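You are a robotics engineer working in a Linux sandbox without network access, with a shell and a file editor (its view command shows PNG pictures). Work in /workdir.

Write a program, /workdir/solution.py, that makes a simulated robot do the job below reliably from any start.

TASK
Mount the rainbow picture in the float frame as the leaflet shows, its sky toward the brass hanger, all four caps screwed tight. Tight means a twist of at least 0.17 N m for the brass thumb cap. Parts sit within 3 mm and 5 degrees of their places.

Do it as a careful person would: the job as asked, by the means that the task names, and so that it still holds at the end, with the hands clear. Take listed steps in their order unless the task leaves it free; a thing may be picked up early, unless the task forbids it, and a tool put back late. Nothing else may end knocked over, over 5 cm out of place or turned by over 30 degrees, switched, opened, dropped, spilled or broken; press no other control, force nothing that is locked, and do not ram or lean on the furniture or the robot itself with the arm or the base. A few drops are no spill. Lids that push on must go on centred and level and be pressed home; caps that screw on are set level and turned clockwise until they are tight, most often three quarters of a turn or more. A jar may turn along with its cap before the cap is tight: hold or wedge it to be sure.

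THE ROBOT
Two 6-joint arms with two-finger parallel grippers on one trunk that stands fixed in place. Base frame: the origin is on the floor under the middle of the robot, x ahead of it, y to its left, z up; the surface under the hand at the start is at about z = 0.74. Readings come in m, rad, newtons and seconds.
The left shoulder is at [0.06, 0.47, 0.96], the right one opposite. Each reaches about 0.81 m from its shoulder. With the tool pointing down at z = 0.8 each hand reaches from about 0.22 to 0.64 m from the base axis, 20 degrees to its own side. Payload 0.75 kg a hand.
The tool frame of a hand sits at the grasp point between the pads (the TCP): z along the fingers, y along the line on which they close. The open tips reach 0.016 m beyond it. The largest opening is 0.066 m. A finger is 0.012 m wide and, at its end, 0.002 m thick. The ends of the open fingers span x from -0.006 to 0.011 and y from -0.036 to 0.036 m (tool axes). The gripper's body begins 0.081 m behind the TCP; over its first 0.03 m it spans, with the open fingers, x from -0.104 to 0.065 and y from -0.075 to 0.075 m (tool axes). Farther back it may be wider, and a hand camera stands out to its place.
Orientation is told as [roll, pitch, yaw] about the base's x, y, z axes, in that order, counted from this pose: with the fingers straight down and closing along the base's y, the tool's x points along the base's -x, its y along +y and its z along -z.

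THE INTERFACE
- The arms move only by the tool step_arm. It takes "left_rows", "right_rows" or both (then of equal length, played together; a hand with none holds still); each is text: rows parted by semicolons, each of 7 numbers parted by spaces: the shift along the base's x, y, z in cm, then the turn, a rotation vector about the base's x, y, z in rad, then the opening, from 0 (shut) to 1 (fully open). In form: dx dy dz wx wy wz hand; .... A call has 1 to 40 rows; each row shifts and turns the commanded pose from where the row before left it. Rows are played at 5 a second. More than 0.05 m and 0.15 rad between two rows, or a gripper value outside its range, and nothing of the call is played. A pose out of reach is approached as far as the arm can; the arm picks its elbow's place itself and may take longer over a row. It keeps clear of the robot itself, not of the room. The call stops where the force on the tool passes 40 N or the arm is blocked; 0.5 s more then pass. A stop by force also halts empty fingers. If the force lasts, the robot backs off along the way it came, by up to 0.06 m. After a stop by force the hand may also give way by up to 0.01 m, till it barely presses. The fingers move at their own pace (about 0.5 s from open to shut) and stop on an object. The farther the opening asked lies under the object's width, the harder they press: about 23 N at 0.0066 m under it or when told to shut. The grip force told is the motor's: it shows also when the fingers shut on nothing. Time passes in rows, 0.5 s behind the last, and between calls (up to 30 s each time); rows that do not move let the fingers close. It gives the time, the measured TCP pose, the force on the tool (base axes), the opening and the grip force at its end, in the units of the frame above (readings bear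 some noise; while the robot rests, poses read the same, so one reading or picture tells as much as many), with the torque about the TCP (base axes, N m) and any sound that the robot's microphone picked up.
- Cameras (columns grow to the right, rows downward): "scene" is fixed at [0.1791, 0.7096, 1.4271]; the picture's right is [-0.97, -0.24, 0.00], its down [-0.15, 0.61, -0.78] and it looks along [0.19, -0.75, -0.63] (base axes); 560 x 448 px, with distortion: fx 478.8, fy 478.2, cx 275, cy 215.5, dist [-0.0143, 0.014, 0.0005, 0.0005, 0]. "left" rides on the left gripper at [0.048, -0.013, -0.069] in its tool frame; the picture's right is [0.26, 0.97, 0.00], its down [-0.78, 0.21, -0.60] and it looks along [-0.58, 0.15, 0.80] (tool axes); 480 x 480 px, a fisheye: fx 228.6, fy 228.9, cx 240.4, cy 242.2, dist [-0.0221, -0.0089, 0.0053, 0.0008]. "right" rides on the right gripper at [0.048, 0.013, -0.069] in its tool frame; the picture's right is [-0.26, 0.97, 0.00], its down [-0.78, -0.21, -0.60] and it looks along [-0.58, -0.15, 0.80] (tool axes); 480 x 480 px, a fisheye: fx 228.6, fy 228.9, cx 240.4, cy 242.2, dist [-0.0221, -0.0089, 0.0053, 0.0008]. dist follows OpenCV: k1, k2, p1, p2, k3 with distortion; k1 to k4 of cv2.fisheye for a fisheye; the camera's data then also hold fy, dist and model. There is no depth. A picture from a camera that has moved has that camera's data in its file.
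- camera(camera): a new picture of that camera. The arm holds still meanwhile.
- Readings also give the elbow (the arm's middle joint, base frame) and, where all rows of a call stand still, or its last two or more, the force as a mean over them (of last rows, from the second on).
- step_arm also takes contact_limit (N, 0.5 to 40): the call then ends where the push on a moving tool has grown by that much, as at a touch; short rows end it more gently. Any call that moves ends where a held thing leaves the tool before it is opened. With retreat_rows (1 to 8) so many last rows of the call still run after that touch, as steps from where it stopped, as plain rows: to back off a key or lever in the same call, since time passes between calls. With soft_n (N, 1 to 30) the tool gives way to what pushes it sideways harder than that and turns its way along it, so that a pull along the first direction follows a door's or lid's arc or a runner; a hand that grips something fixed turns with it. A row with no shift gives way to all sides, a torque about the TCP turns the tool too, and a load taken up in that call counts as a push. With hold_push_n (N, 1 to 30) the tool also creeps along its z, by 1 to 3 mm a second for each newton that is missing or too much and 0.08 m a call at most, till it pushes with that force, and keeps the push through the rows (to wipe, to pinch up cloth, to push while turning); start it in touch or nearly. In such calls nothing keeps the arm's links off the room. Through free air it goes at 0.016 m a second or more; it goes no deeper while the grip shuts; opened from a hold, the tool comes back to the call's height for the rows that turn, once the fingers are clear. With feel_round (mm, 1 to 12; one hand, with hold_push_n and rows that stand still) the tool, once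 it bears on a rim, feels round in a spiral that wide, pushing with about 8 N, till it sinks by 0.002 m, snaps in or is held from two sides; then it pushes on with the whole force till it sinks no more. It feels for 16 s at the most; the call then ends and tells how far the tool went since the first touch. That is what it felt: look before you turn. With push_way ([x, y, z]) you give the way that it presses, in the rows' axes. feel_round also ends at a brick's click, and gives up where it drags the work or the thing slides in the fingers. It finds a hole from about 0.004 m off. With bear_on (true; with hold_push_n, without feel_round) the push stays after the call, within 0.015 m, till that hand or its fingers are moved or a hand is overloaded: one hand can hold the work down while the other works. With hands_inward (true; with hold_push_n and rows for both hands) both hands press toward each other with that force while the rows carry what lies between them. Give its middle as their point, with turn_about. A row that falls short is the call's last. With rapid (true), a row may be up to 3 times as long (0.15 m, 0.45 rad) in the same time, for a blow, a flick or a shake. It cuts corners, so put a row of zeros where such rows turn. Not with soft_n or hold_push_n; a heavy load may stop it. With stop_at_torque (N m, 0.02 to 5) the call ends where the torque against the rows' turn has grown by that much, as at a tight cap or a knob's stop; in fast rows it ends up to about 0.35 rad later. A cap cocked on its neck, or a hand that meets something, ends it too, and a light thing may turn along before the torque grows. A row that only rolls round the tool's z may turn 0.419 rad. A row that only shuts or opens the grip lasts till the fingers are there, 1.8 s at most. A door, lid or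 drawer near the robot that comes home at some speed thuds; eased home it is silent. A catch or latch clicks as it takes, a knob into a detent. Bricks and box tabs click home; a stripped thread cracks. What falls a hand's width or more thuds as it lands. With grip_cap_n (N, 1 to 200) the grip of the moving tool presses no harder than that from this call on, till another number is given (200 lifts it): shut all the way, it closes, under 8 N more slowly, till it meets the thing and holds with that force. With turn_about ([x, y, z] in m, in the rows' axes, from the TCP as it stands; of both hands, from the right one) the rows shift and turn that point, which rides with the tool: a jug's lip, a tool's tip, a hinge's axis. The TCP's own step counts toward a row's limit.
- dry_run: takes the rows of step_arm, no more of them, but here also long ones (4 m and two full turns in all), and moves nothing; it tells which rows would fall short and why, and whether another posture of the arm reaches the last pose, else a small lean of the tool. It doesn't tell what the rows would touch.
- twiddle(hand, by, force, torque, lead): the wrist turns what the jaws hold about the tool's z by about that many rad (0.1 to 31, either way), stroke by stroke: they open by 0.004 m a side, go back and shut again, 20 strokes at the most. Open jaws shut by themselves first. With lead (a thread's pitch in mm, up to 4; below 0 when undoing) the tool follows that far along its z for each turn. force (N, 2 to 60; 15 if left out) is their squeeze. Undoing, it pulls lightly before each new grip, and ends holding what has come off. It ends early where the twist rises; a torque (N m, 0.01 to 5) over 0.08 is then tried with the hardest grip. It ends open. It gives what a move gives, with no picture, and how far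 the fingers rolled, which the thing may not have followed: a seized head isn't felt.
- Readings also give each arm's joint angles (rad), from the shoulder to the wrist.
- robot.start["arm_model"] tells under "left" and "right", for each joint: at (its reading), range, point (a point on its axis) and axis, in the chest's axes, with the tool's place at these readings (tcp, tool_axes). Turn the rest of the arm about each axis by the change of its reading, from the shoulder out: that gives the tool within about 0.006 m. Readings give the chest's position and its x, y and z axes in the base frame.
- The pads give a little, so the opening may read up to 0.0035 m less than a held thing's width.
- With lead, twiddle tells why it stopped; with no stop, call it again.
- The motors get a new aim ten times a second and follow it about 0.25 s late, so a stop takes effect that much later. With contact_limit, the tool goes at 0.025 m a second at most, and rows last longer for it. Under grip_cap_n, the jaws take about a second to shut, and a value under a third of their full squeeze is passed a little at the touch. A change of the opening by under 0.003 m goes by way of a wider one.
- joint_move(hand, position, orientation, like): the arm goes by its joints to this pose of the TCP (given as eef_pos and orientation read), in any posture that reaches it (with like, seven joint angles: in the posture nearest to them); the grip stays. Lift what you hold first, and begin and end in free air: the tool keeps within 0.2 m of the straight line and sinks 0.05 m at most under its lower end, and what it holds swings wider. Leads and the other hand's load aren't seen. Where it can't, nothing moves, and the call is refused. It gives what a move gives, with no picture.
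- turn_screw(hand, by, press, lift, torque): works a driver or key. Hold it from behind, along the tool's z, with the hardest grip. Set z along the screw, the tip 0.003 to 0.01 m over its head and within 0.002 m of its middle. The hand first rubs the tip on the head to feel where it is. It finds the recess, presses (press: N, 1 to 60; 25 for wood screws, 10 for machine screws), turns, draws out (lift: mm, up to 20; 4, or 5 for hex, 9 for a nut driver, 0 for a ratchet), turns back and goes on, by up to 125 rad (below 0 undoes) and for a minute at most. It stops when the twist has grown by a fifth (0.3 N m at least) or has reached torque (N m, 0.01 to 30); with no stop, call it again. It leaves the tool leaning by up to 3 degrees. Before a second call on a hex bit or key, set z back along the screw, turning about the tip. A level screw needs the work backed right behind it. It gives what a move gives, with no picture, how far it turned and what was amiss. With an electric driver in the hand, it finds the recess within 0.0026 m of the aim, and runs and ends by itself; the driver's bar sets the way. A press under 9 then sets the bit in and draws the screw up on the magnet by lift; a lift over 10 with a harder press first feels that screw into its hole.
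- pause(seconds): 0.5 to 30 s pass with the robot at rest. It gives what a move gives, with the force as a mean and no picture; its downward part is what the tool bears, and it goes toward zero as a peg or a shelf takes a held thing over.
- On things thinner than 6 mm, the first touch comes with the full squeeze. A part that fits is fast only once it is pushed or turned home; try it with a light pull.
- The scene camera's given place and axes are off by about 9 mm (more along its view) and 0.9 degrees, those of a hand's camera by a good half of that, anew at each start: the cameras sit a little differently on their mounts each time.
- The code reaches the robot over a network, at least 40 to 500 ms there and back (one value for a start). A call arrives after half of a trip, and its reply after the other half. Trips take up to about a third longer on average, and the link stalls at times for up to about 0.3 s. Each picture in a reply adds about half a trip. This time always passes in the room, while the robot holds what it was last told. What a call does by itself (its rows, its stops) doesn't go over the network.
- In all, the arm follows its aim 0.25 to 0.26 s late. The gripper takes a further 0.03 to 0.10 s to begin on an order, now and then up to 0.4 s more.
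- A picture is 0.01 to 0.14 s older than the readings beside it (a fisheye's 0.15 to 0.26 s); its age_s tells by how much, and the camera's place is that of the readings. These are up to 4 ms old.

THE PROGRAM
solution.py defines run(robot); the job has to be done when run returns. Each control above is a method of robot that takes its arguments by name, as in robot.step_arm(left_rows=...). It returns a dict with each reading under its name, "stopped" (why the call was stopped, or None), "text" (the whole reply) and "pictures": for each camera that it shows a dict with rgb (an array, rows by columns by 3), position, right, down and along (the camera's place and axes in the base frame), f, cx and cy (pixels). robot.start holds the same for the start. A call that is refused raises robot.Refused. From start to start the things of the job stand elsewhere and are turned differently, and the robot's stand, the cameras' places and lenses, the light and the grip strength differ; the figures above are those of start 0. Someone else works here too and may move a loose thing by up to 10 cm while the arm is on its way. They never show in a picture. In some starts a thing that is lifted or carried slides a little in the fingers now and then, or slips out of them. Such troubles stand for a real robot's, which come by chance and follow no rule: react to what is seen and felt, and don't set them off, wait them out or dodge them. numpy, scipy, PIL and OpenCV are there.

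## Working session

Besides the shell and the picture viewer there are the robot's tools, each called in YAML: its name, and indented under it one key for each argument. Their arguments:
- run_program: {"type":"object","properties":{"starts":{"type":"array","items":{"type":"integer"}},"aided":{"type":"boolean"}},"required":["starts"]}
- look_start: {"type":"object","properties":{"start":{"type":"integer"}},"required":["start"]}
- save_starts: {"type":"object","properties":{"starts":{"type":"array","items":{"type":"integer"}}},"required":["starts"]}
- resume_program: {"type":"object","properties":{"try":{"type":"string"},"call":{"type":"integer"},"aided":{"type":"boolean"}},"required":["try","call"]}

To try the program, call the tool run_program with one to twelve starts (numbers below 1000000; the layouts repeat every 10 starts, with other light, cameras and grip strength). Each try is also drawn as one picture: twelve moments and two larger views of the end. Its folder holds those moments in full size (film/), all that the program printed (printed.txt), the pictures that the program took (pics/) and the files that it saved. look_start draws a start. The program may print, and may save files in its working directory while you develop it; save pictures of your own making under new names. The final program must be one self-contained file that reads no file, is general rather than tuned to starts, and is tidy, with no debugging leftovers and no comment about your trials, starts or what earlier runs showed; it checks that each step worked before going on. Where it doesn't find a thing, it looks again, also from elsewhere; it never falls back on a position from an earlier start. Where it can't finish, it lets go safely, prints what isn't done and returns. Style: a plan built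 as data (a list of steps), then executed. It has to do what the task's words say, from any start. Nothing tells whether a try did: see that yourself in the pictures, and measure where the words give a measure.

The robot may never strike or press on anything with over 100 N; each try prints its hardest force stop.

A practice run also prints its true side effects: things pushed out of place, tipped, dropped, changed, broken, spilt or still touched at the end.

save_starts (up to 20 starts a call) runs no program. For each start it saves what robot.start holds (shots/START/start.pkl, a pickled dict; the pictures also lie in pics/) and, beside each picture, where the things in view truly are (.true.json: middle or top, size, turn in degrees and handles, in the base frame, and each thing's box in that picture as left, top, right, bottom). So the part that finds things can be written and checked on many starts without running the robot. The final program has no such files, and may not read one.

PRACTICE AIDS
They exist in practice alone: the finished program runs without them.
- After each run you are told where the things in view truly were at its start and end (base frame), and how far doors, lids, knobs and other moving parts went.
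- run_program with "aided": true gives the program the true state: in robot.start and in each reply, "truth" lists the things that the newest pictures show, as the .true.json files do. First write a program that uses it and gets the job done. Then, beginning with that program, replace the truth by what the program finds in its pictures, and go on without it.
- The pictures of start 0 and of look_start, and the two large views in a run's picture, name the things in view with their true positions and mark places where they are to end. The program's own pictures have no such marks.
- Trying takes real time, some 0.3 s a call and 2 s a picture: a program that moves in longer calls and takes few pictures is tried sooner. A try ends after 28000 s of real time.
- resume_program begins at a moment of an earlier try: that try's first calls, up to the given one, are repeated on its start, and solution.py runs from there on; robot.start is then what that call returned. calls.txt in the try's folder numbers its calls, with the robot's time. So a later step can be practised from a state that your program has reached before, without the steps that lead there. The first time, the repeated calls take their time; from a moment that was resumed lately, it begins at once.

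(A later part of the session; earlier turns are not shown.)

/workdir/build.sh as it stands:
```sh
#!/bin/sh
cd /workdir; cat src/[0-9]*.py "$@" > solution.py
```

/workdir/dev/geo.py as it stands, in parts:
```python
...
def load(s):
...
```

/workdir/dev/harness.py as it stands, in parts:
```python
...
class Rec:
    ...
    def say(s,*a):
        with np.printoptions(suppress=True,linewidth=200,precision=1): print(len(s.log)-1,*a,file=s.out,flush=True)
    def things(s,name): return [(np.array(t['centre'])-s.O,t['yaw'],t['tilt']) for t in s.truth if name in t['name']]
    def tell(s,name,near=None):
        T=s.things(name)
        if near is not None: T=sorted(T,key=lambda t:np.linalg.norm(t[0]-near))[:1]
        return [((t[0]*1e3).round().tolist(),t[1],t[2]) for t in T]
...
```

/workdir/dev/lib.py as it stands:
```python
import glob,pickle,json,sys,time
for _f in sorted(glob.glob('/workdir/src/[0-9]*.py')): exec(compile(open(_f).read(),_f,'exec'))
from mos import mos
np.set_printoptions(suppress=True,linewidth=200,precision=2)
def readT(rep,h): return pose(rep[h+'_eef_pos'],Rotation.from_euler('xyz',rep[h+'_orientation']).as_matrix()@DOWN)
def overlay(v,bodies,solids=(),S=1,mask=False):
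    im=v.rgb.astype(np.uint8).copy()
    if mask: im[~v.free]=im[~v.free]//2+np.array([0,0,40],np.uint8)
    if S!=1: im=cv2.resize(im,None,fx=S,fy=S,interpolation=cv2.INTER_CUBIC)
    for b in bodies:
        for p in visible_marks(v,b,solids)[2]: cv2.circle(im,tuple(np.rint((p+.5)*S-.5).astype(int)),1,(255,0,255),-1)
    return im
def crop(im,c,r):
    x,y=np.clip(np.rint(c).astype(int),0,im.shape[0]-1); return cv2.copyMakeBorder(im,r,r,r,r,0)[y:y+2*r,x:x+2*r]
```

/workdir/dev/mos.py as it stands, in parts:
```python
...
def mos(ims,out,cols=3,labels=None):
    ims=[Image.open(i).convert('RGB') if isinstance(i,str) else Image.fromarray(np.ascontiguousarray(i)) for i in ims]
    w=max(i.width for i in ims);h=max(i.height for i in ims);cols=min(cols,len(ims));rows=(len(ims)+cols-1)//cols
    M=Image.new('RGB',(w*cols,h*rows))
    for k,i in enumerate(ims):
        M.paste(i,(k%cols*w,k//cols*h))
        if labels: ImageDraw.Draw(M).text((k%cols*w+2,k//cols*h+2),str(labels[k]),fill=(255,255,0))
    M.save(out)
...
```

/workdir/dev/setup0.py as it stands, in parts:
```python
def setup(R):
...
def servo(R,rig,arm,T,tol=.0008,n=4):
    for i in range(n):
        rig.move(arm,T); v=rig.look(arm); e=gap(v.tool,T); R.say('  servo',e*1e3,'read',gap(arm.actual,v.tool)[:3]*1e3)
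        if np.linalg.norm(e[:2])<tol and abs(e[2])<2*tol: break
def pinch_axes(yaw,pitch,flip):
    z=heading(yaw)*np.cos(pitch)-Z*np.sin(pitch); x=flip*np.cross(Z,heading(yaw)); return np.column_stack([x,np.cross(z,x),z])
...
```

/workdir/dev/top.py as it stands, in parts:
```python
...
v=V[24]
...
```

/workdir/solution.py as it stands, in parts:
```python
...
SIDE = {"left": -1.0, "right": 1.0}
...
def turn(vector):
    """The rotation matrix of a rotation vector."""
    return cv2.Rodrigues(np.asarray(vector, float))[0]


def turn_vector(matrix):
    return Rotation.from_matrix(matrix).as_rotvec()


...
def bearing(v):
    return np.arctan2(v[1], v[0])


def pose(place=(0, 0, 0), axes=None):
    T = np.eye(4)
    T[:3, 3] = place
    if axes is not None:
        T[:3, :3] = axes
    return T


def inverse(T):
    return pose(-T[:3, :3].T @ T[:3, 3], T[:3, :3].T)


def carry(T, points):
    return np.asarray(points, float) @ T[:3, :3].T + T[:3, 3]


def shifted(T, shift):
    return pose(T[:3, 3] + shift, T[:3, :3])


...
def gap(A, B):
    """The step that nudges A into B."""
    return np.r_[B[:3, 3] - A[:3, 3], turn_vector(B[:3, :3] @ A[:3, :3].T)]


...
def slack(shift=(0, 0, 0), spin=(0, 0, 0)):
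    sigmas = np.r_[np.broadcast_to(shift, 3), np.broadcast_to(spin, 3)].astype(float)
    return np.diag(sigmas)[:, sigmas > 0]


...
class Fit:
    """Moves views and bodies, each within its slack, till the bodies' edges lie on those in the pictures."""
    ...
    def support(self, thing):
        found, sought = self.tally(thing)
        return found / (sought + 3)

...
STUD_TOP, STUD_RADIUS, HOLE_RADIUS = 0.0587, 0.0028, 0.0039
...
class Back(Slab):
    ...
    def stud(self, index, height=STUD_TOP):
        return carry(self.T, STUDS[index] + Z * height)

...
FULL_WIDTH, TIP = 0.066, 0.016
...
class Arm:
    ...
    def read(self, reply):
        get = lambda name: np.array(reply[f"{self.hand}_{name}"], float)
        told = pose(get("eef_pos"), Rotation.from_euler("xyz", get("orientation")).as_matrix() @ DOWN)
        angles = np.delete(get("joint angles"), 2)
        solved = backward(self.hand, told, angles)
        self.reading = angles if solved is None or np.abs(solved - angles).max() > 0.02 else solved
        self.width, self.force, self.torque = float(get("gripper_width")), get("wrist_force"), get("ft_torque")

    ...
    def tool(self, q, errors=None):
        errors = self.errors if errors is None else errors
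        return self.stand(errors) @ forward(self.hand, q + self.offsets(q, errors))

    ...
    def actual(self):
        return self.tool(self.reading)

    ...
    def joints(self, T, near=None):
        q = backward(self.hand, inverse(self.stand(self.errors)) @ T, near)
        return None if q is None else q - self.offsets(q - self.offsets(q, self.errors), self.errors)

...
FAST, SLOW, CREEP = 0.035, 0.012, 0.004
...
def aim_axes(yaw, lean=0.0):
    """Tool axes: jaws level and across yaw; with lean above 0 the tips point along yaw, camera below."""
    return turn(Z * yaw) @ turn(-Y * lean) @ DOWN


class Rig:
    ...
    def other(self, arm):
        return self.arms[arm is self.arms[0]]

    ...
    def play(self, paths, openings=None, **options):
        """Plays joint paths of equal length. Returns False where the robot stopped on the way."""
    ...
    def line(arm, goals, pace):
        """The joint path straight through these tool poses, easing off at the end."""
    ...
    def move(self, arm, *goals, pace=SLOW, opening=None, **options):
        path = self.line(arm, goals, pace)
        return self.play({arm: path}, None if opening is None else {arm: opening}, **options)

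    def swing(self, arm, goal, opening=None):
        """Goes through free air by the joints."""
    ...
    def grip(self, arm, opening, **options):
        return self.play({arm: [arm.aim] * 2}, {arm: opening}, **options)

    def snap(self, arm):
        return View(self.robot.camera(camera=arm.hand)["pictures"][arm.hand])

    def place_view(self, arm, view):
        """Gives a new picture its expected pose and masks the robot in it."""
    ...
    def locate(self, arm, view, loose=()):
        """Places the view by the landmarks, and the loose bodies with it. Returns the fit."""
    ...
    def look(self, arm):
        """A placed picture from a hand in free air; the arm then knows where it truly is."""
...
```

View /workdir/start0/pics/000_scene.png

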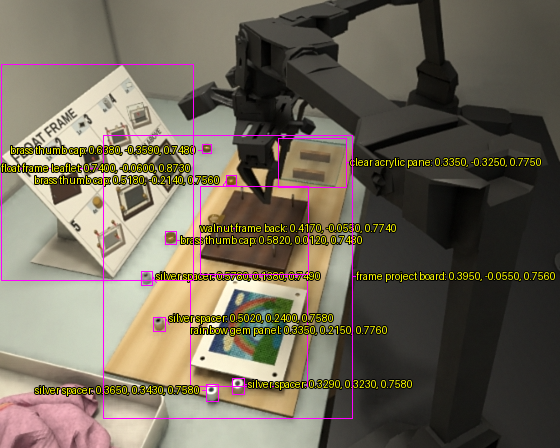

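```bash
cd /workdir && cat runs/007_start0/out.txt; cat runs/007_start10/out.txt; cat dev/mos.py; python3 -c "
import json
d=json.load(open('shots/0/pics/000_scene.true.json'))
print(type(d)); print(json.dumps(d)[:2500])"; ls runs/007_start0 runs/007_start0/film
```

```text
0 True 0.8983830011937973
0 True 0.8403457211555769
2 left 0.9 [ 1.8 -0.2 -0.4  0.8 -2.7  1.8]
4 left 0.86 [ 1.3  1.2 -0.2  1.  -1.5  5.2]
6 left 0.92 [ 0.6 -0.6 -0.9  0.1 -0.2 -0.8]
8 left 0.87 [ 0.2 -0.1 -0.5  2.3 -3.6 -0.8]
10 right 0.86 [ 8.  -1.2  0.8  3.2  1.2 -1.7]
12 right 0.84 [ 1.8 -2.7  0.6 -0.5 -3.2 -4.1]
14 right 0.89 [ 1.2  0.3  0.1  3.7 -1.5  0.7]
16 right 0.85 [ 0.6 -0.4 -0.2 -0.3 -3.5  0.5]
21   servo [-1.5  0.2 -0.5  0.3 -3.9  2.8] read [ 1.5 -0.4  0.6]
23   servo [ 0.7  0.7  1.2 -1.1  1.1  2.5] read [ 1.1 -0.5  0.5]
25   servo [-0.3 -0.8 -1.9 -1.   3.2 -7.8] read [ 1.3 -0.4  0.7]
27 w 0.0232 22.9 [([105.0, -293.0, 17.0], 122.0, 0)]
27 hold [ 3.1  0.  14.2]
31   servo [-1.   0.7 -1.4 -1.8 -2.3  3.7] read [ 0.8 -0.6  0.6]
33   servo [-0.   0.4  0.9  1.   6.5 -5.5] read [ 0.9 -0.6  0.6]
33 [([-60.0, -86.0, 70.0], 123.0, 0)]
35 down 0 [-0.4  0.5 -0.2 -2.3  4.2 -2.8] [-5.9 -5.9  1.2] [([-60.0, -85.0, 66.0], 122.0, 0)]
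37 down -0.003 [-0.   0.  -2.9  2.3  4.9 -8.4] [0.3 1.5 2.8] [([-60.0, -85.0, 64.0], 122.0, 0)]
39 down -0.006 [ -0.1   0.2  -6.    3.7   5.  -10.4] [1.2 2.1 3.5] [([-60.0, -85.0, 60.0], 122.0, 0)]
41 down -0.009 [ -0.1   0.2  -6.    4.4   4.6 -10.6] [1.  1.2 9.5] [([-60.0, -85.0, 60.0], 122.0, 0)]
42 !! twiddle None {'fingers rolled': 2.321, 'strokes': 5}
42 133.6 [-0.11, 0.03, 0.08] 0.066
43 [    0.6     2.2   -32.8   -58.     37.4 -2799.8] [([-60.0, -86.0, 60.0], 0.0, 0)] [([12.0, 0.0, 34.0], -90.0, 0)]
44 !! twiddle None {'fingers rolled': 0.785, 'strokes': 3}
44 202.0 [0.08, -0.05, 0.01] 0.0659
45 [    1.      3.8   -38.6   -63.     43.8 -2348.4] [([-53.0, -80.0, 60.0], -39.0, 0)] [([18.0, 5.0, 34.0], -90.0, 0)]
46 !! twiddle the arm has no room for the strokes {'fingers rolled': 0.052, 'strokes': 3}
46 225.0 [-0.06, -0.14, 0.04] 0.0148
47 [    2.4     4.2   -38.4  -109.4    73.9 -2850.8] [([-53.0, -79.0, 60.0], -41.0, 0)] [([19.0, 6.0, 34.0], -90.0, 0)]
48 !! twiddle None {'fingers rolled': 3.002, 'strokes': 4}
48 289.4 [0.03, 0.07, 0.06] 0.0659
49 [    2.3     9.5   -38.2   -46.3   114.9 -1357.4] [([-53.0, -75.0, 59.0], 131.0, 0)] [([20.0, 10.0, 34.0], -91.0, 0)]
50 !! twiddle None {'fingers rolled': 1.1, 'strokes': 4}
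50 361.1 [0.09, -0.12, 0.03] 0.0653
51 [    2.2    12.    -36.3  -178.2    91.8 -2873. ] [([-49.0, -77.0, 59.0], 67.0, 0)] [([22.0, 9.0, 34.0], -90.0, 0)]
52 !! twiddle the force on the tool changed by as much as was asked; the commanded pose is now the measured one {'fingers rolled': 1.047, 'strokes': 2}
52 418.0 [0.06, -0.15, 0.02] 0.0653
53 [    6.2     6.7   -36.1  -218.3    65.4 -2877.4] [([-49.0, -76.0, 59.0], 0.0, 0)] [([23.0, 9.0, 34.0], -90.0, 0)]
56 [([-49.0, -76.0, 59.0], 0.0, 0)]
56 [{'name': 'brass thumb cap', 'centre': [0.638, -0.359, 0.748], 'size': [0.024, 0.024, 0.015], 'yaw': -149.0, 'tilt': 0, 'foot_top_z': [0.74, 0.755]}, {'name': 'brass thumb cap', 'centre': [0.582, 0.012, 0.748], 'size': [0.024, 0.024, 0.015], 'yaw': -77.0, 'tilt': 0, 'foot_top_z': [0.74, 0.755]}, {'name': 'brass thumb cap', 'centre': [0.52, -0.213, 0.756], 'size': [0.024, 0.024, 0.015], 'yaw': 131.0, 'tilt': 0, 'foot_top_z': [0.749, 0.764]}, {'name': 'brass thumb cap', 'centre': [0.356, -0.131, 0.799], 'size': [0.024, 0.024, 0.015], 'yaw': 0.0, 'tilt': 0, 'foot_top_z': [0.792, 0.807]}, {'name': 'walnut frame back', 'centre': [0.428, -0.046, 0.774], 'size': [0.23, 0.204, 0.049], 'yaw': -90.0, 'tilt': 0, 'foot_top_z': [0.749, 0.798]}]
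0 True 0.8829428569892395
0 True 0.8323323259486718
2 left 0.9 [ 0.7 -0.4 -0.8 -2.2  3.   1.3]
4 left 0.85 [ 0.7  0.9 -0.8 -0.6  6.4  2.9]
6 left 0.91 [-0.4 -1.  -0.5 -1.6  0.4  2.1]
8 left 0.89 [-0.6 -0.1 -0.8 -0.5 -0.6 -1.4]
10 right 0.87 [ 7.  -1.4  1.   6.3  4.2 -4.4]
12 right 0.84 [ 0.2 -3.1  0.6  1.9 -2.6 -3.3]
14 right 0.9 [-0.4 -0.8  0.3  2.2 -0.1  3.2]
16 right 0.86 [-1.2 -0.8  0.4  0.2 -1.4  0.6]
16 1 [-0.4  0.6  2.3  1.1  1.2 -1.4] [ 0.3  0.8  2.   1.9  1.3 -1.3]
16 -1 [-0.4  0.6  2.3  1.1  1.2  1.8] [0.3 0.8 2.  1.9 1.3 1.9]
17 !! step_arm None {'the right forearm leant on something, up to 13 N': ''}
19 !! step_arm stopped in row 4 (right hand): the arm was blocked; the commanded pose is now the measured one {'the right forearm leant on something, up to 21 N': '', 'stops so far': 1, 'stopped in row 4 (right hand)': 'the arm was blocked; the commanded pose is now the measured one'}
20   servo [  0.1 -11.  -85.8 -13.6 -12.8 -12.6] read [-0.5 -1.3  0.4]
21 !! step_arm stopped in row 6 (right hand): the arm was blocked; the commanded pose is now the measured one {'the right forearm leant on something, up to 15 N': '', 'stops so far': 2, 'stopped in row 6 (right hand)': 'the arm was blocked; the commanded pose is now the measured one'}
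22   servo [  1.7 -10.9 -54.  -10.4 -11.2 -20.4] read [-0.3 -1.   0.2]
22 [([-70.0, 270.0, 36.0], -90.0, 0), ([-70.0, -270.0, 35.0], -90.0, 0)]
23 !! step_arm None {'stops so far': 2}
26 !! step_arm None {'stops so far': 2}
26 raised [([-70.0, 270.0, 36.0], -90.0, 0), ([-71.0, -268.0, 35.0], -88.0, 0)] [-3.6  2.   4.8]
27 !! step_arm None {'stops so far': 2}
27 0.0001 [([-70.0, 270.0, 36.0], -90.0, 0), ([-71.0, -268.0, 35.0], -88.0, 0)] [-2.7  1.9  4. ]
29 !! step_arm None {'stops so far': 2}
30 lifted 0.0001 [([-70.0, 270.0, 36.0], -90.0, 0), ([-71.0, -268.0, 35.0], -88.0, 0)] 10.671171291488605 [ -68.7 -356.7  139.5]
32 !! step_arm None {'stops so far': 2}
33 over 0.0001 [([-70.0, 270.0, 36.0], -90.0, 0), ([-71.0, -268.0, 35.0], -88.0, 0)] 8.276721486152285 [ -2.1 -92.2 109.8]
34 !! step_arm None {'stops so far': 2}
37 !! step_arm None {'stops so far': 2}
38 [([-70.0, 270.0, 36.0], -90.0, 0), ([-71.0, -268.0, 35.0], -88.0, 0)]
39 !! pause None {'stops so far': 2}
39 0.0001 [([-70.0, 270.0, 36.0], -90.0, 0), ([-71.0, -268.0, 35.0], -88.0, 0)]
import sys,numpy as np
from PIL import Image,ImageDraw
def mos(ims,out,cols=3,labels=None):
    ims=[Image.open(i).convert('RGB') if isinstance(i,str) else Image.fromarray(np.ascontiguousarray(i)) for i in ims]
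    w=max(i.width for i in ims);h=max(i.height for i in ims);cols=min(cols,len(ims));rows=(len(ims)+cols-1)//cols
    M=Image.new('RGB',(w*cols,h*rows))
    for k,i in enumerate(ims):
        M.paste(i,(k%cols*w,k//cols*h))
        if labels: ImageDraw.Draw(M).text((k%cols*w+2,k//cols*h+2),str(labels[k]),fill=(255,255,0))
    M.save(out)
if __name__=='__main__':
    mos(sys.argv[3:],sys.argv[1],int(sys.argv[2]),[a.split('/')[-1] for a in sys.argv[3:]])
<class 'dict'>
{"time_s": 0.0, "things": [{"name": "rainbow gem panel", "centre": [0.335, 0.215, 0.776], "size": [0.2, 0.15, 0.005], "yaw": -90.0, "tilt": 0, "foot_top_z": [0.773, 0.778], "box": [190, 276, 307, 386]}, {"name": "clear acrylic pane", "centre": [0.335, -0.325, 0.775], "size": [0.2, 0.15, 0.004], "yaw": -90.0, "tilt": 0, "foot_top_z": [0.773, 0.777], "box": [278, 138, 346, 187]}, {"name": "silver spacer", "centre": [0.365, 0.343, 0.758], "size": [0.018, 0.018, 0.018], "yaw": 45.0, "tilt": 0, "foot_top_z": [0.749, 0.767], "box": [206, 384, 218, 401]}, {"name": "silver spacer", "centre": [0.578, 0.138, 0.749], "size": [0.018, 0.018, 0.018], "yaw": -42.0, "tilt": 0, "foot_top_z": [0.74, 0.758], "box": [141, 271, 152, 285]}, {"name": "silver spacer", "centre": [0.329, 0.323, 0.758], "size": [0.018, 0.018, 0.018], "yaw": -176.0, "tilt": 0, "foot_top_z": [0.749, 0.767], "box": [232, 378, 244, 394]}, {"name": "silver spacer", "centre": [0.502, 0.24, 0.758], "size": [0.018, 0.018, 0.018], "yaw": -171.0, "tilt": 0, "foot_top_z": [0.749, 0.767], "box": [153, 317, 165, 331]}, {"name": "brass thumb cap", "centre": [0.638, -0.359, 0.748], "size": [0.024, 0.024, 0.015], "yaw": -149.0, "tilt": 0, "foot_top_z": [0.74, 0.755], "box": [202, 144, 211, 153]}, {"name": "brass thumb cap", "centre": [0.582, 0.012, 0.748], "size": [0.024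, 0.024, 0.015], "yaw": -77.0, "tilt": 0, "foot_top_z": [0.74, 0.755], "box": [165, 231, 176, 244]}, {"name": "brass thumb cap", "centre": [0.518, -0.214, 0.756], "size": [0.024, 0.024, 0.015], "yaw": 131.0, "tilt": 0, "foot_top_z": [0.749, 0.764], "box": [226, 175, 236, 185]}, {"name": "brass thumb cap", "centre": [0.51, -0.349, 0.756], "size": [0.024, 0.024, 0.015], "yaw": 122.0, "tilt": 0, "foot_top_z": [0.749, 0.764]}, {"name": "walnut frame back", "centre": [0.417, -0.055, 0.774], "size": [0.23, 0.204, 0.049], "yaw": -90.0, "tilt": 0, "foot_top_z": [0.749, 0.798], "box": [200, 186, 308, 274]}, {"name": "frame project board", "centre": [0.395, -0.055, 0.756], "size": [0.8, 0.32, 0.033], "yaw": -90.0, "tilt": 0, "foot_top_z": [0.74, 0.773], "box": [103, 135, 352, 418]}, {"name": "float frame leaflet", "centre": [0.74, -0.06, 0.873], "size": [0.42, 0.193, 0.265], "yaw": -90.0, "tilt": 0, "foot_top_z": [0.74, 1.005], "box": [1, 64, 193, 280]}]}
runs/007_start0:
calls.txt
film
film.png
log.pkl
out.txt
pics
printed.txt
solution.py

runs/007_start0/film:
00_0s.png
01_6s.png
02_18s.png
03_28s.png
04_40s.png
05_47s.png
06_58s.png
07_134s.png
08_225s.png
09_289s.png
10_418s.png
11_423s.png
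```

```bash
cd /workdir/dev && cat > lay.py <<'E'
from lib import *
LAY={}
for s in range(10):
    T={}
    for ss in (s,s+10):
      for f in glob.glob(f'../shots/{ss}/pics/*.true.json'):
        for t in json.load(open(f))['things']:
            if not any(k[0]==t['name'] and np.abs(np.subtract(k[1],t['centre'])).max()<.004 for k in T): T[t['name'],tuple(t['centre'])]=t
    O=np.array([k[1] for k in T if 'board' in k[0]][0])*(1,1,0)+(.01,0,.74)
    LAY[s]=(O,[(t['name'],np.array(t['centre'])-O,t['yaw'],t['tilt'],t['size']) for t in T.values()])
    if __name__=='__main__':
        print(s,O[:2]*1e3)
        for n in ('spacer','cap','leaflet','basket'):
            print('   ',n,[(*(c[:2]*1e3).round().astype(int).tolist(),*([y,ti] if ti or n in('leaflet','basket') else [])) for nm,c,y,ti,_ in LAY[s][1] if n in nm])
        print('   ',{nm for nm,*_ in LAY[s][1]}-{'silver spacer','brass thumb cap','float frame leaflet','frame project board','walnut frame back','clear acrylic pane','rainbow gem panel'})
E
python3 lay.py; ls ../runs/007_start10/pics | grep scene; python3 - <<'E'
from lib import *
L=pickle.load(open('../runs/007_start10/log.pkl','rb'))['log']
ims=[r['pictures']['scene']['rgb'] for n,k,r in L[1:] if n=='camera' and k['camera']=='scene']
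ims+=[r['pictures']['left']['rgb'] for n,k,r in L[33:] if n=='camera' and k['camera']=='left']
ims.append(L[24][2]['pictures']['right']['rgb'])
mos(ims,'a.png',3)
E
```

```text
0 [405. -55.]
    spacer [(-40, 398), (173, 193), (-76, 378), (97, 295)]
    cap [(233, -304), (177, 67), (113, -159), (105, -294)]
    leaflet [(335, -5, -90.0, 0)]
    basket []
    set()
1 [ 455. -105.]
    spacer [(76, 384), (-161, 237), (-14, 144), (128, 213)]
    cap [(-160, 37), (164, -114), (77, -165), (37, -267)]
    leaflet []
    basket []
    set()
000_scene.json
000_scene.png
031_scene.json
031_scene.png
038_scene.json
038_scene.png
045_scene.json
045_scene.pngTraceback (most recent call last):
  File "/workdir/dev/lay.py", line 10, in <module>
    LAY[s]=(O,[(t['name'],np.array(t['centre'])-O,t['yaw'],t['tilt'],t['size']) for t in T.values()])
                                                  ~^^^^^^^
KeyError: 'yaw'
```

View /workdir/dev/a.png

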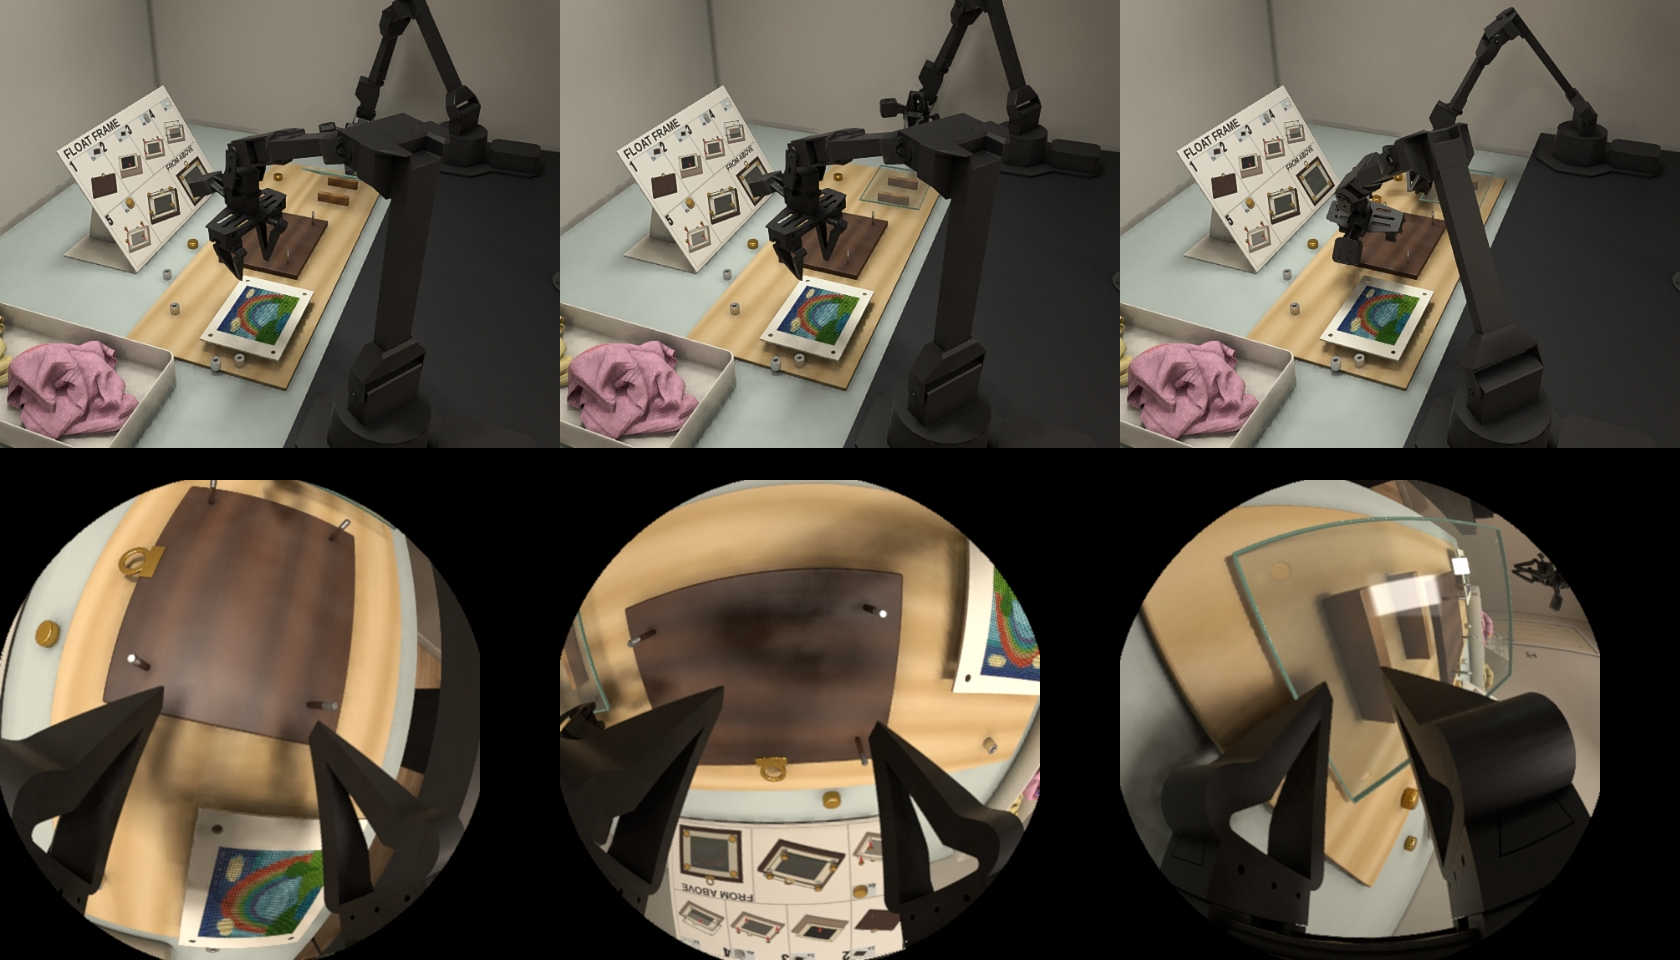

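```bash
cd /workdir/dev && sed -i "s/t\['yaw'\],t\['tilt'\],t\['size'\]) for t in T/t.get('yaw'),t.get('tilt'),t.get('size')) for t in T/" lay.py && python3 lay.py | grep -v "set()"
```

```text
0 [405. -55.]
    spacer [(-40, 398), (173, 193), (-76, 378), (97, 295)]
    cap [(233, -304), (177, 67), (113, -159), (105, -294)]
    leaflet [(335, -5, -90.0, 0)]
    basket []
1 [ 455. -105.]
    spacer [(76, 384), (-161, 237), (-14, 144), (128, 213)]
    cap [(-160, 37), (164, -114), (77, -165), (37, -267)]
    leaflet []
    basket []
2 [405. -55.]
    spacer [(168, 238), (-133, 139), (20, 285), (-143, -50)]
    cap [(138, -206), (122, -415, -178.0, 85), (-141, -124), (24, -434)]
    leaflet [(328, 87, -81.0, 0)]
    basket []
    {'pink t-shirt'}
3 [ 455. -155.]
    spacer [(-140, 136), (171, 228), (-131, 53), (-167, 227)]
    cap [(47, -155), (163, -119), (46, -213), (1, -145)]
    leaflet []
    basket []
4 [ 505. -105.]
    spacer [(170, 322, -79.0, 90), (131, 206), (186, -64, -89.0, 90), (-156, 298)]
    cap [(111, -277), (-143, -25), (25, -331), (109, -330)]
    leaflet []
    basket []
5 [455. -55.]
    spacer [(129, 422, -179.0, 90), (189, 237), (148, 360), (-68, 385)]
    cap [(-163, -198), (60, -327), (-9, -392), (57, -146)]
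    leaflet []
    basket []
    {'pink t-shirt'}
6 [405. -55.]
    spacer [(-129, 98), (171, 381, -93.0, 90), (171, 250, -87.0, 90), (32, 184)]
    cap [(-132, -23), (-96, -150), (144, -210), (59, -257)]
    leaflet [(321, -112, -83.0, 0)]
    basket []
    {'pink t-shirt'}
7 [405. -55.]
    spacer [(119, 393), (113, 264), (165, 312), (33, 343)]
    cap [(81, -144), (34, -273), (52, -395), (133, -260)]
    leaflet [(313, 26, -99.0, 0)]
    basket []
8 [505. -55.]
    spacer [(31, 370), (89, 158), (-37, 421, 0.0, 90), (-150, 47)]
    cap [(27, -144), (42, -219), (33, -290), (166, -94)]
    leaflet []
    basket []
    {'pink t-shirt'}
9 [405. -55.]
    spacer [(141, 185), (83, 250), (174, 339, 92.0, 90), (-12, 157)]
    cap [(-128, -82), (-141, -12), (-119, -129), (-26, -390)]
    leaflet [(321, -62, -95.0, 0)]
    basket []
    {'pink t-shirt'}
```

```bash
cd /workdir
cat > dev/e2.py <<'E'
def about(T,p,v): return pose(p,turn(v))@pose(-np.asarray(p))@T
def captest(R):
    rig=setup(R); L,A=rig.arms
    G=lambda p:pose(p,aim_axes(.5))@pose([-.002,0,-.0125])
    c=np.array([.1,-.29,0])
    for h in (.07,.04,.03):
        c=min(R.things('cap'),key=lambda t:np.linalg.norm(t[0]-c))[0]; rig.swing(A,G(c+Z*h),opening=.045)
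    servo(R,rig,A,G(c+Z*.025),n=2); servo(R,rig,A,G(c),.0012,2)
    rig.grip(A,0); v=rig.look(A); R.say('w',A.width,R.log[-2][2]['right_grasp_force'],R.tell('cap',c))
    H=inverse(v.tool)@pose(c); H[1,3]=0; R.say('hold',H[:3,3]*1e3)
    rig.move(A,G(c+Z*.09)); s=rig.back.stud(3); at=lambda h:pose(s+Z*(.0075+h))@inverse(H)
    rig.swing(A,at(.03)); servo(R,rig,A,at(.004)); R.say(R.tell('cap',s))
    rig.move(A,at(-.007),pace=CREEP); rig.grip(A,.036); R.say('released',R.tell('cap',s))
    rig.back.slack=slack((.002,.002,0),(0,0,.02))
    for i in range(14):
        c=rig.back.stud(3,R.things('cap') and min(R.things('cap'),key=lambda t:np.linalg.norm(t[0]-s))[0][2])
        T0=pose(c,aim_axes(bearing(c-A.root)+1.3))@pose([-.002,0,-.0125])
        rig.move(A,T0,pace=FAST); v=rig.look(A); R.say('at',gap(T0,v.tool)*1e3)
        rig.grip(A,0); R.say('shut',A.width*1e3,A.force,A.torque*100,R.tell('cap',s))
        for k in range(3):
            T=about(T0,c,-Z*.87*(k+1))
            rig.move(A,about(T0,c,-Z*.87*(k+.5)),shifted(T,-Z*.001),pace=FAST,stop_at_torque=.45); R.say('  turn',gap(T,A.actual)*1e3,A.force,A.torque*100,R.tell('cap',s),R.tell('back'))
        rig.grip(A,.036); R.say('open',R.tell('cap',s))
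    rig.move(A,shifted(A.T,Z*.08))
    rig.swing(L,pose([-.02,.12,.2],aim_axes(np.pi/2,-.6)))
    for yaw,w in ((0,0),(np.pi/2,0),(np.pi/2,.066),(2.6,0)):
        rig.swing(A,pose([-.02,-.1,.09],aim_axes(yaw)),opening=w); rig.look(A); v=rig.look(L); R.extra.append((v.T,A.T,w,len(R.log)-1))
def fork(point,yaw,pitch,flip,w,s=0.):
    Rm=pinch_axes(yaw,pitch,flip); up=Rm[:,1]*np.sign(Rm[2,1]); return pose(point-Rm[:,2]*(TIP-s)+up*(w/2+.1*s)-Rm[:,0]*.001,Rm)
def watch(R,rig,arm,plate,key,sl=(.003,.03)):
    plate.slack=slack(*sl); v=rig.place_view(arm,rig.snap(arm)); rig.solids.append(plate); f=rig.locate(arm,v); rig.solids.pop(); P=plate.T
    g=Fit([v],[plate],(),(25,10,5,3),100); plate.slack=slack()
    R.say('  watch',arm.hand,round(f.support(v),2),round(g.support(plate),2),'moved',gap(P,plate.T)*1e3,'at',plate.place*1e3,np.degrees(turn_vector(plate.T[:3,:3])),R.tell(key),R.tell('back'))
    R.extra.append((len(R.log)-1,v.T,plate.T,key,v.free))
def platetest(R,rig,A,plate,key):
    B=rig.other(A); rad=np.radians; sd=SIDE[A.hand]; inw=Y*sd; yaw=bearing(inw); s=.022; f=-sd
    E=plate.place-inw*.1
    T0=fork(E-inw*.008-Z*.010,yaw,.7,f,.03)
    rig.swing(A,shifted(T0,Z*.08),opening=.03); rig.look(A); servo(R,rig,A,T0,.002,2)
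    rig.move(A,fork(E-Z*.003,yaw,.5,f,.026,s),opening=.026); R.say('in',R.tell(key),A.force)
    rig.landmarks.remove(plate); rig.solids=[b for b in rig.solids if b is not plate]
    P=E+inw*.146; path=[];ws=[]
    for u in np.linspace(0,1,9)[1:]:
        a=rad(10)*u; th=.5+(rad(22)-.5)*u; w=.026+(.012-.026)*u
        path.append(A.joints(fork(P+.146*(-inw*np.cos(a)+Z*np.sin(a)),yaw,th,f,w,s),A.aim)); ws.append(w)
    rig.play({A:path},{A:ws}); R.say('raised',R.tell(key),A.force); rig.grip(A,0); R.say('shut',A.width*1e3,R.tell(key),A.force)
    rig.move(A,fork(E+inw*.02+Z*.06,yaw,rad(6),f,.002,s),fork(E+inw*.03+Z*.09,yaw,rad(6),f,.002,s)); v=rig.look(A); R.say('lifted',A.width*1e3,R.tell(key),np.degrees(np.arcsin(-v.tool[2,2])))
    ax=np.cross(Z,inw)
    hold=inverse(fork(E,yaw,-.1,f,.002,s))@plate.T; plate.T=A.T@hold; R.say('expect',plate.place*1e3)
    far=inw*.085
    goal=lambda h,t=rad(12):rig.back.T@pose(far+Z*(STUD_TOP+h),turn(ax*t))@pose(-far)
    ledge=lambda y,z,p:fork(carry(rig.back.T,inw*y+Z*z),yaw+np.pi,p,-f,.066)
    rig.swing(B,shifted(ledge(.09,.040,.6),Z*.07),opening=.066); servo(R,rig,B,ledge(.09,.040,.6),.002,2)
    rig.move(A,shifted(goal(.025),-inw*.05)@inverse(hold),pace=.02); rig.move(A,shifted(goal(.012),-inw*.012)@inverse(hold))
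    for i,h in enumerate((.006,.004,.003,.003,None)):
        plate.T=A.actual@hold; watch(R,rig,B,plate,key,(.006,.04) if i==0 else (.002,.015)); hold=inverse(A.actual)@plate.T
        miss=carry(inverse(rig.back.T),carry(plate.T,[far+X*.06,far-X*.06]))-[far+X*.06,far-X*.06]-Z*STUD_TOP; R.say('miss',miss.ravel()*1e3)
        A.aim=A.reading
        if h is None or i>0 and np.abs(miss[:,:2]).max()<.0008: break
        rig.move(A,goal(h)@inverse(hold),pace=CREEP)
    rig.move(A,goal(-.008,rad(14))@inverse(hold),pace=CREEP); plate.T=A.actual@hold; R.say('down',A.force,A.width*1e3); watch(R,rig,B,plate,key); R.camera(camera='scene')
    E=carry(plate.T,-inw*.1); path=[];ws=[]
    E1=carry(rig.back.T,-inw*.1+Z*.048)
    for u in np.linspace(0,1,15):
        w=.008+.022*u; path.append(A.joints(fork(E+(E1-E)*u,yaw,rad(8.3)+(.6-rad(8.3))*u,f,w,s-.006*u),A.aim)); ws.append(w)
    rig.play({A:path[:9]},{A:ws[:9]}); plate.T=goal(-.012,rad(6)); R.say('hinged'); watch(R,rig,B,plate,key); watch(R,rig,A,plate,key)
    rig.play({A:path[9:]},{A:ws[9:]}); plate.T=goal(-.012,rad(1)); R.say('level'); watch(R,rig,B,plate,key); watch(R,rig,A,plate,key); R.camera(camera='scene')
    z=.0265 if plate is rig.panel else .0315
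    for y in (.093,.106):
        pa=rig.line(A,[fork(carry(rig.back.T,-inw*y+Z*z),yaw,.8,f,.03)],CREEP); pb=rig.line(B,[ledge(y,z,.8)],CREEP); n=max(len(pa),len(pb))
        rig.play({A:pa+pa[-1:]*(n-len(pa)),B:pb+pb[-1:]*(n-len(pb))}); R.say('lowered',R.tell(key),R.tell('back'),A.force,B.force)
    for a in (A,B): rig.move(a,shifted(a.T,Z*.08-Y*SIDE[a.hand]*.01))
    plate.T=goal(z-.0043-STUD_TOP,0); watch(R,rig,B,plate,key); watch(R,rig,A,plate,key); rig.solids.append(plate)
    for a in (A,B): rig.swing(a,pose([-.08,-.3*SIDE[a.hand],.18],aim_axes(0)))
def main(R):
    if R.start['left_eef_pos'][0]==.314: return captest(R)
    rig=setup(R); L,A=rig.arms; rig.back.slack=slack((.001,.001,0),(0,0,.01))
    platetest(R,rig,L,rig.panel,'gem'); platetest(R,rig,A,rig.pane,'acrylic')
E
./build.sh dev/harness.py dev/setup0.py dev/e2.py && python3 -c "import ast;ast.parse(open('solution.py').read())"
```

```text
(no output)
```

run_program:
  starts: [0,6,3]
  aided: true

```text
start 0: the program ran to its end; ended at 348 s after 151 calls; force stops 0; side effects: none; picture: runs/008_start0/film.png
truly, at the start (base frame, m): rainbow gem panel middle [0.335, 0.215, 0.776], turned -90.0 degrees; clear acrylic pane middle [0.335, -0.325, 0.775], turned -90.0 degrees; silver spacer middle [0.365, 0.343, 0.758], turned 45.0 degrees; silver spacer middle [0.578, 0.138, 0.749], turned -42.0 degrees; silver spacer middle [0.329, 0.323, 0.758], turned -176.0 degrees; silver spacer middle [0.502, 0.24, 0.758], turned -171.0 degrees; brass thumb cap middle [0.638, -0.359, 0.748], turned -149.0 degrees; brass thumb cap middle [0.582, 0.012, 0.748], turned -77.0 degrees; brass thumb cap middle [0.518, -0.214, 0.756], turned 131.0 degrees; brass thumb cap middle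 [0.51, -0.349, 0.756], turned 122.0 degrees; walnut frame back middle [0.417, -0.055, 0.774], turned -90.0 degrees; frame project board middle [0.395, -0.055, 0.756], turned -90.0 degrees; float frame leaflet middle [0.74, -0.06, 0.873], turned -90.0 degrees
truly, at the end (base frame, m): rainbow gem panel middle [0.335, 0.215, 0.776], turned -90.0 degrees; clear acrylic pane middle [0.335, -0.325, 0.775], turned -90.0 degrees; silver spacer middle [0.365, 0.343, 0.758], turned 45.0 degrees; silver spacer middle [0.578, 0.138, 0.749], turned -42.0 degrees; silver spacer middle [0.329, 0.323, 0.758], turned -176.0 degrees; silver spacer middle [0.502, 0.24, 0.758], turned -171.0 degrees; brass thumb cap middle [0.582, 0.012, 0.748], turned -77.0 degrees; brass thumb cap middle [0.518, -0.214, 0.756], turned 131.0 degrees; brass thumb cap middle [0.326, -0.198, 0.798], turned -176.0 degrees; walnut frame back middle [0.395, -0.11, 0.774], turned -88.0 degrees; frame project board middle [0.395, -0.055, 0.756], turned -90.0 degrees; float frame leaflet middle [0.74, -0.06, 0.873], turned -90.0 degrees

start 6: the program ran to its end; ended at 176 s after 100 calls; force stops 0; side effects: none; picture: runs/008_start6/film.png
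truly, at the start (base frame, m): rainbow gem panel middle [0.335, 0.215, 0.776], turned -90.0 degrees; clear acrylic pane middle [0.335, -0.325, 0.775], turned -90.0 degrees; silver spacer middle [0.276, 0.043, 0.758], turned 91.0 degrees; silver spacer middle [0.576, 0.326, 0.748], turned -93.0 degrees; silver spacer middle [0.576, 0.195, 0.748], turned -87.0 degrees; silver spacer middle [0.437, 0.129, 0.758], turned -66.0 degrees; brass thumb cap middle [0.273, -0.078, 0.756], turned -7.0 degrees; brass thumb cap middle [0.309, -0.205, 0.756], turned -14.0 degrees; brass thumb cap middle [0.549, -0.265, 0.756], turned -123.0 degrees; brass thumb cap middle [0.464, -0.312, 0.756], turned 170.0 degrees; walnut frame back middle [0.417, -0.055, 0.774], turned -90.0 degrees; frame project board middle [0.395, -0.055, 0.756], turned -90.0 degrees; float frame leaflet middle [0.726, -0.167, 0.873], turned -83.0 degrees; pink t-shirt middle [0.564, 0.485, 0.776], its own corners (two of the hem, then the upper outer ends) [[0.557, 0.549, 0.745], [0.544, 0.517, 0.746], [0.583, 0.407, 0.745], [0.532, 0.563, 0.746]], the middle of its top edge [0.596, 0.544, 0.777], 20% lying open
truly, at the end (base frame, m): rainbow gem panel middle [0.405, -0.055, 0.766], turned -90.0 degrees; clear acrylic pane middle [0.41, -0.053, 0.8], turned -94.0 degrees; silver spacer middle [0.276, 0.043, 0.758], turned 91.0 degrees; silver spacer middle [0.576, 0.326, 0.748], turned -93.0 degrees; silver spacer middle [0.576, 0.195, 0.748], turned -87.0 degrees; silver spacer middle [0.437, 0.129, 0.758], turned -66.0 degrees; brass thumb cap middle [0.273, -0.078, 0.756], turned -7.0 degrees; brass thumb cap middle [0.309, -0.205, 0.756], turned -14.0 degrees; brass thumb cap middle [0.549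, -0.265, 0.756], turned -123.0 degrees; brass thumb cap middle [0.464, -0.312, 0.756], turned 170.0 degrees; walnut frame back middle [0.417, -0.055, 0.774], turned -90.0 degrees; frame project board middle [0.395, -0.055, 0.756], turned -90.0 degrees; pink t-shirt middle [0.564, 0.485, 0.776], its own corners (two of the hem, then the upper outer ends) [[0.557, 0.549, 0.745], [0.544, 0.517, 0.746], [0.583, 0.407, 0.745], [0.532, 0.563, 0.746]], the middle of its top edge [0.596, 0.544, 0.777], 20% lying open; white washing basket middle [0.665, 0.49, 0.77], turned -90.0 degrees; float frame leaflet middle [0.726, -0.167, 0.873], turned -83.0 degrees

start 3: the program ran to its end; ended at 207 s after 101 calls; force stops 0; side effects: none; picture: runs/008_start3/film.png
truly, at the start (base frame, m): rainbow gem panel middle [0.385, 0.115, 0.776], turned -90.0 degrees; clear acrylic pane middle [0.385, -0.425, 0.775], turned -90.0 degrees; silver spacer middle [0.315, -0.019, 0.758], turned -101.0 degrees; silver spacer middle [0.626, 0.073, 0.749], turned 128.0 degrees; silver spacer middle [0.324, -0.102, 0.758], turned -130.0 degrees; silver spacer middle [0.288, 0.072, 0.758], turned 83.0 degrees; brass thumb cap middle [0.502, -0.31, 0.756], turned -79.0 degrees; brass thumb cap middle [0.618, -0.274, 0.748], turned -167.0 degrees; brass thumb cap middle [0.501, -0.368, 0.756], turned 4.0 degrees; brass thumb cap middle [0.456, -0.3, 0.756], turned 6.0 degrees; walnut frame back middle [0.467, -0.155, 0.774], turned -90.0 degrees; frame project board middle [0.445, -0.155, 0.756], turned -90.0 degrees
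truly, at the end (base frame, m): rainbow gem panel middle [0.454, -0.156, 0.766], turned -90.0 degrees; clear acrylic pane middle [0.455, -0.154, 0.77], turned -90.0 degrees; silver spacer middle [0.315, -0.019, 0.758], turned -101.0 degrees; silver spacer middle [0.626, 0.073, 0.749], turned 128.0 degrees; silver spacer middle [0.324, -0.102, 0.758], turned -130.0 degrees; silver spacer middle [0.288, 0.072, 0.758], turned 83.0 degrees; brass thumb cap middle [0.502, -0.31, 0.756], turned -79.0 degrees; brass thumb cap middle [0.618, -0.274, 0.748], turned -167.0 degrees; brass thumb cap middle [0.501, -0.368, 0.756], turned 4.0 degrees; brass thumb cap middle [0.456, -0.3, 0.756], turned 6.0 degrees; walnut frame back middle [0.467, -0.155, 0.774], turned -90.0 degrees; frame project board middle [0.445, -0.155, 0.756], turned -90.0 degrees; pink t-shirt middle [0.614, 0.385, 0.776], its own corners (two of the hem, then the upper outer ends) [[0.607, 0.449, 0.745], [0.594, 0.417, 0.746], [0.633, 0.307, 0.745], [0.582, 0.463, 0.746]], the middle of its top edge [0.646, 0.444, 0.777], 20% lying open
```

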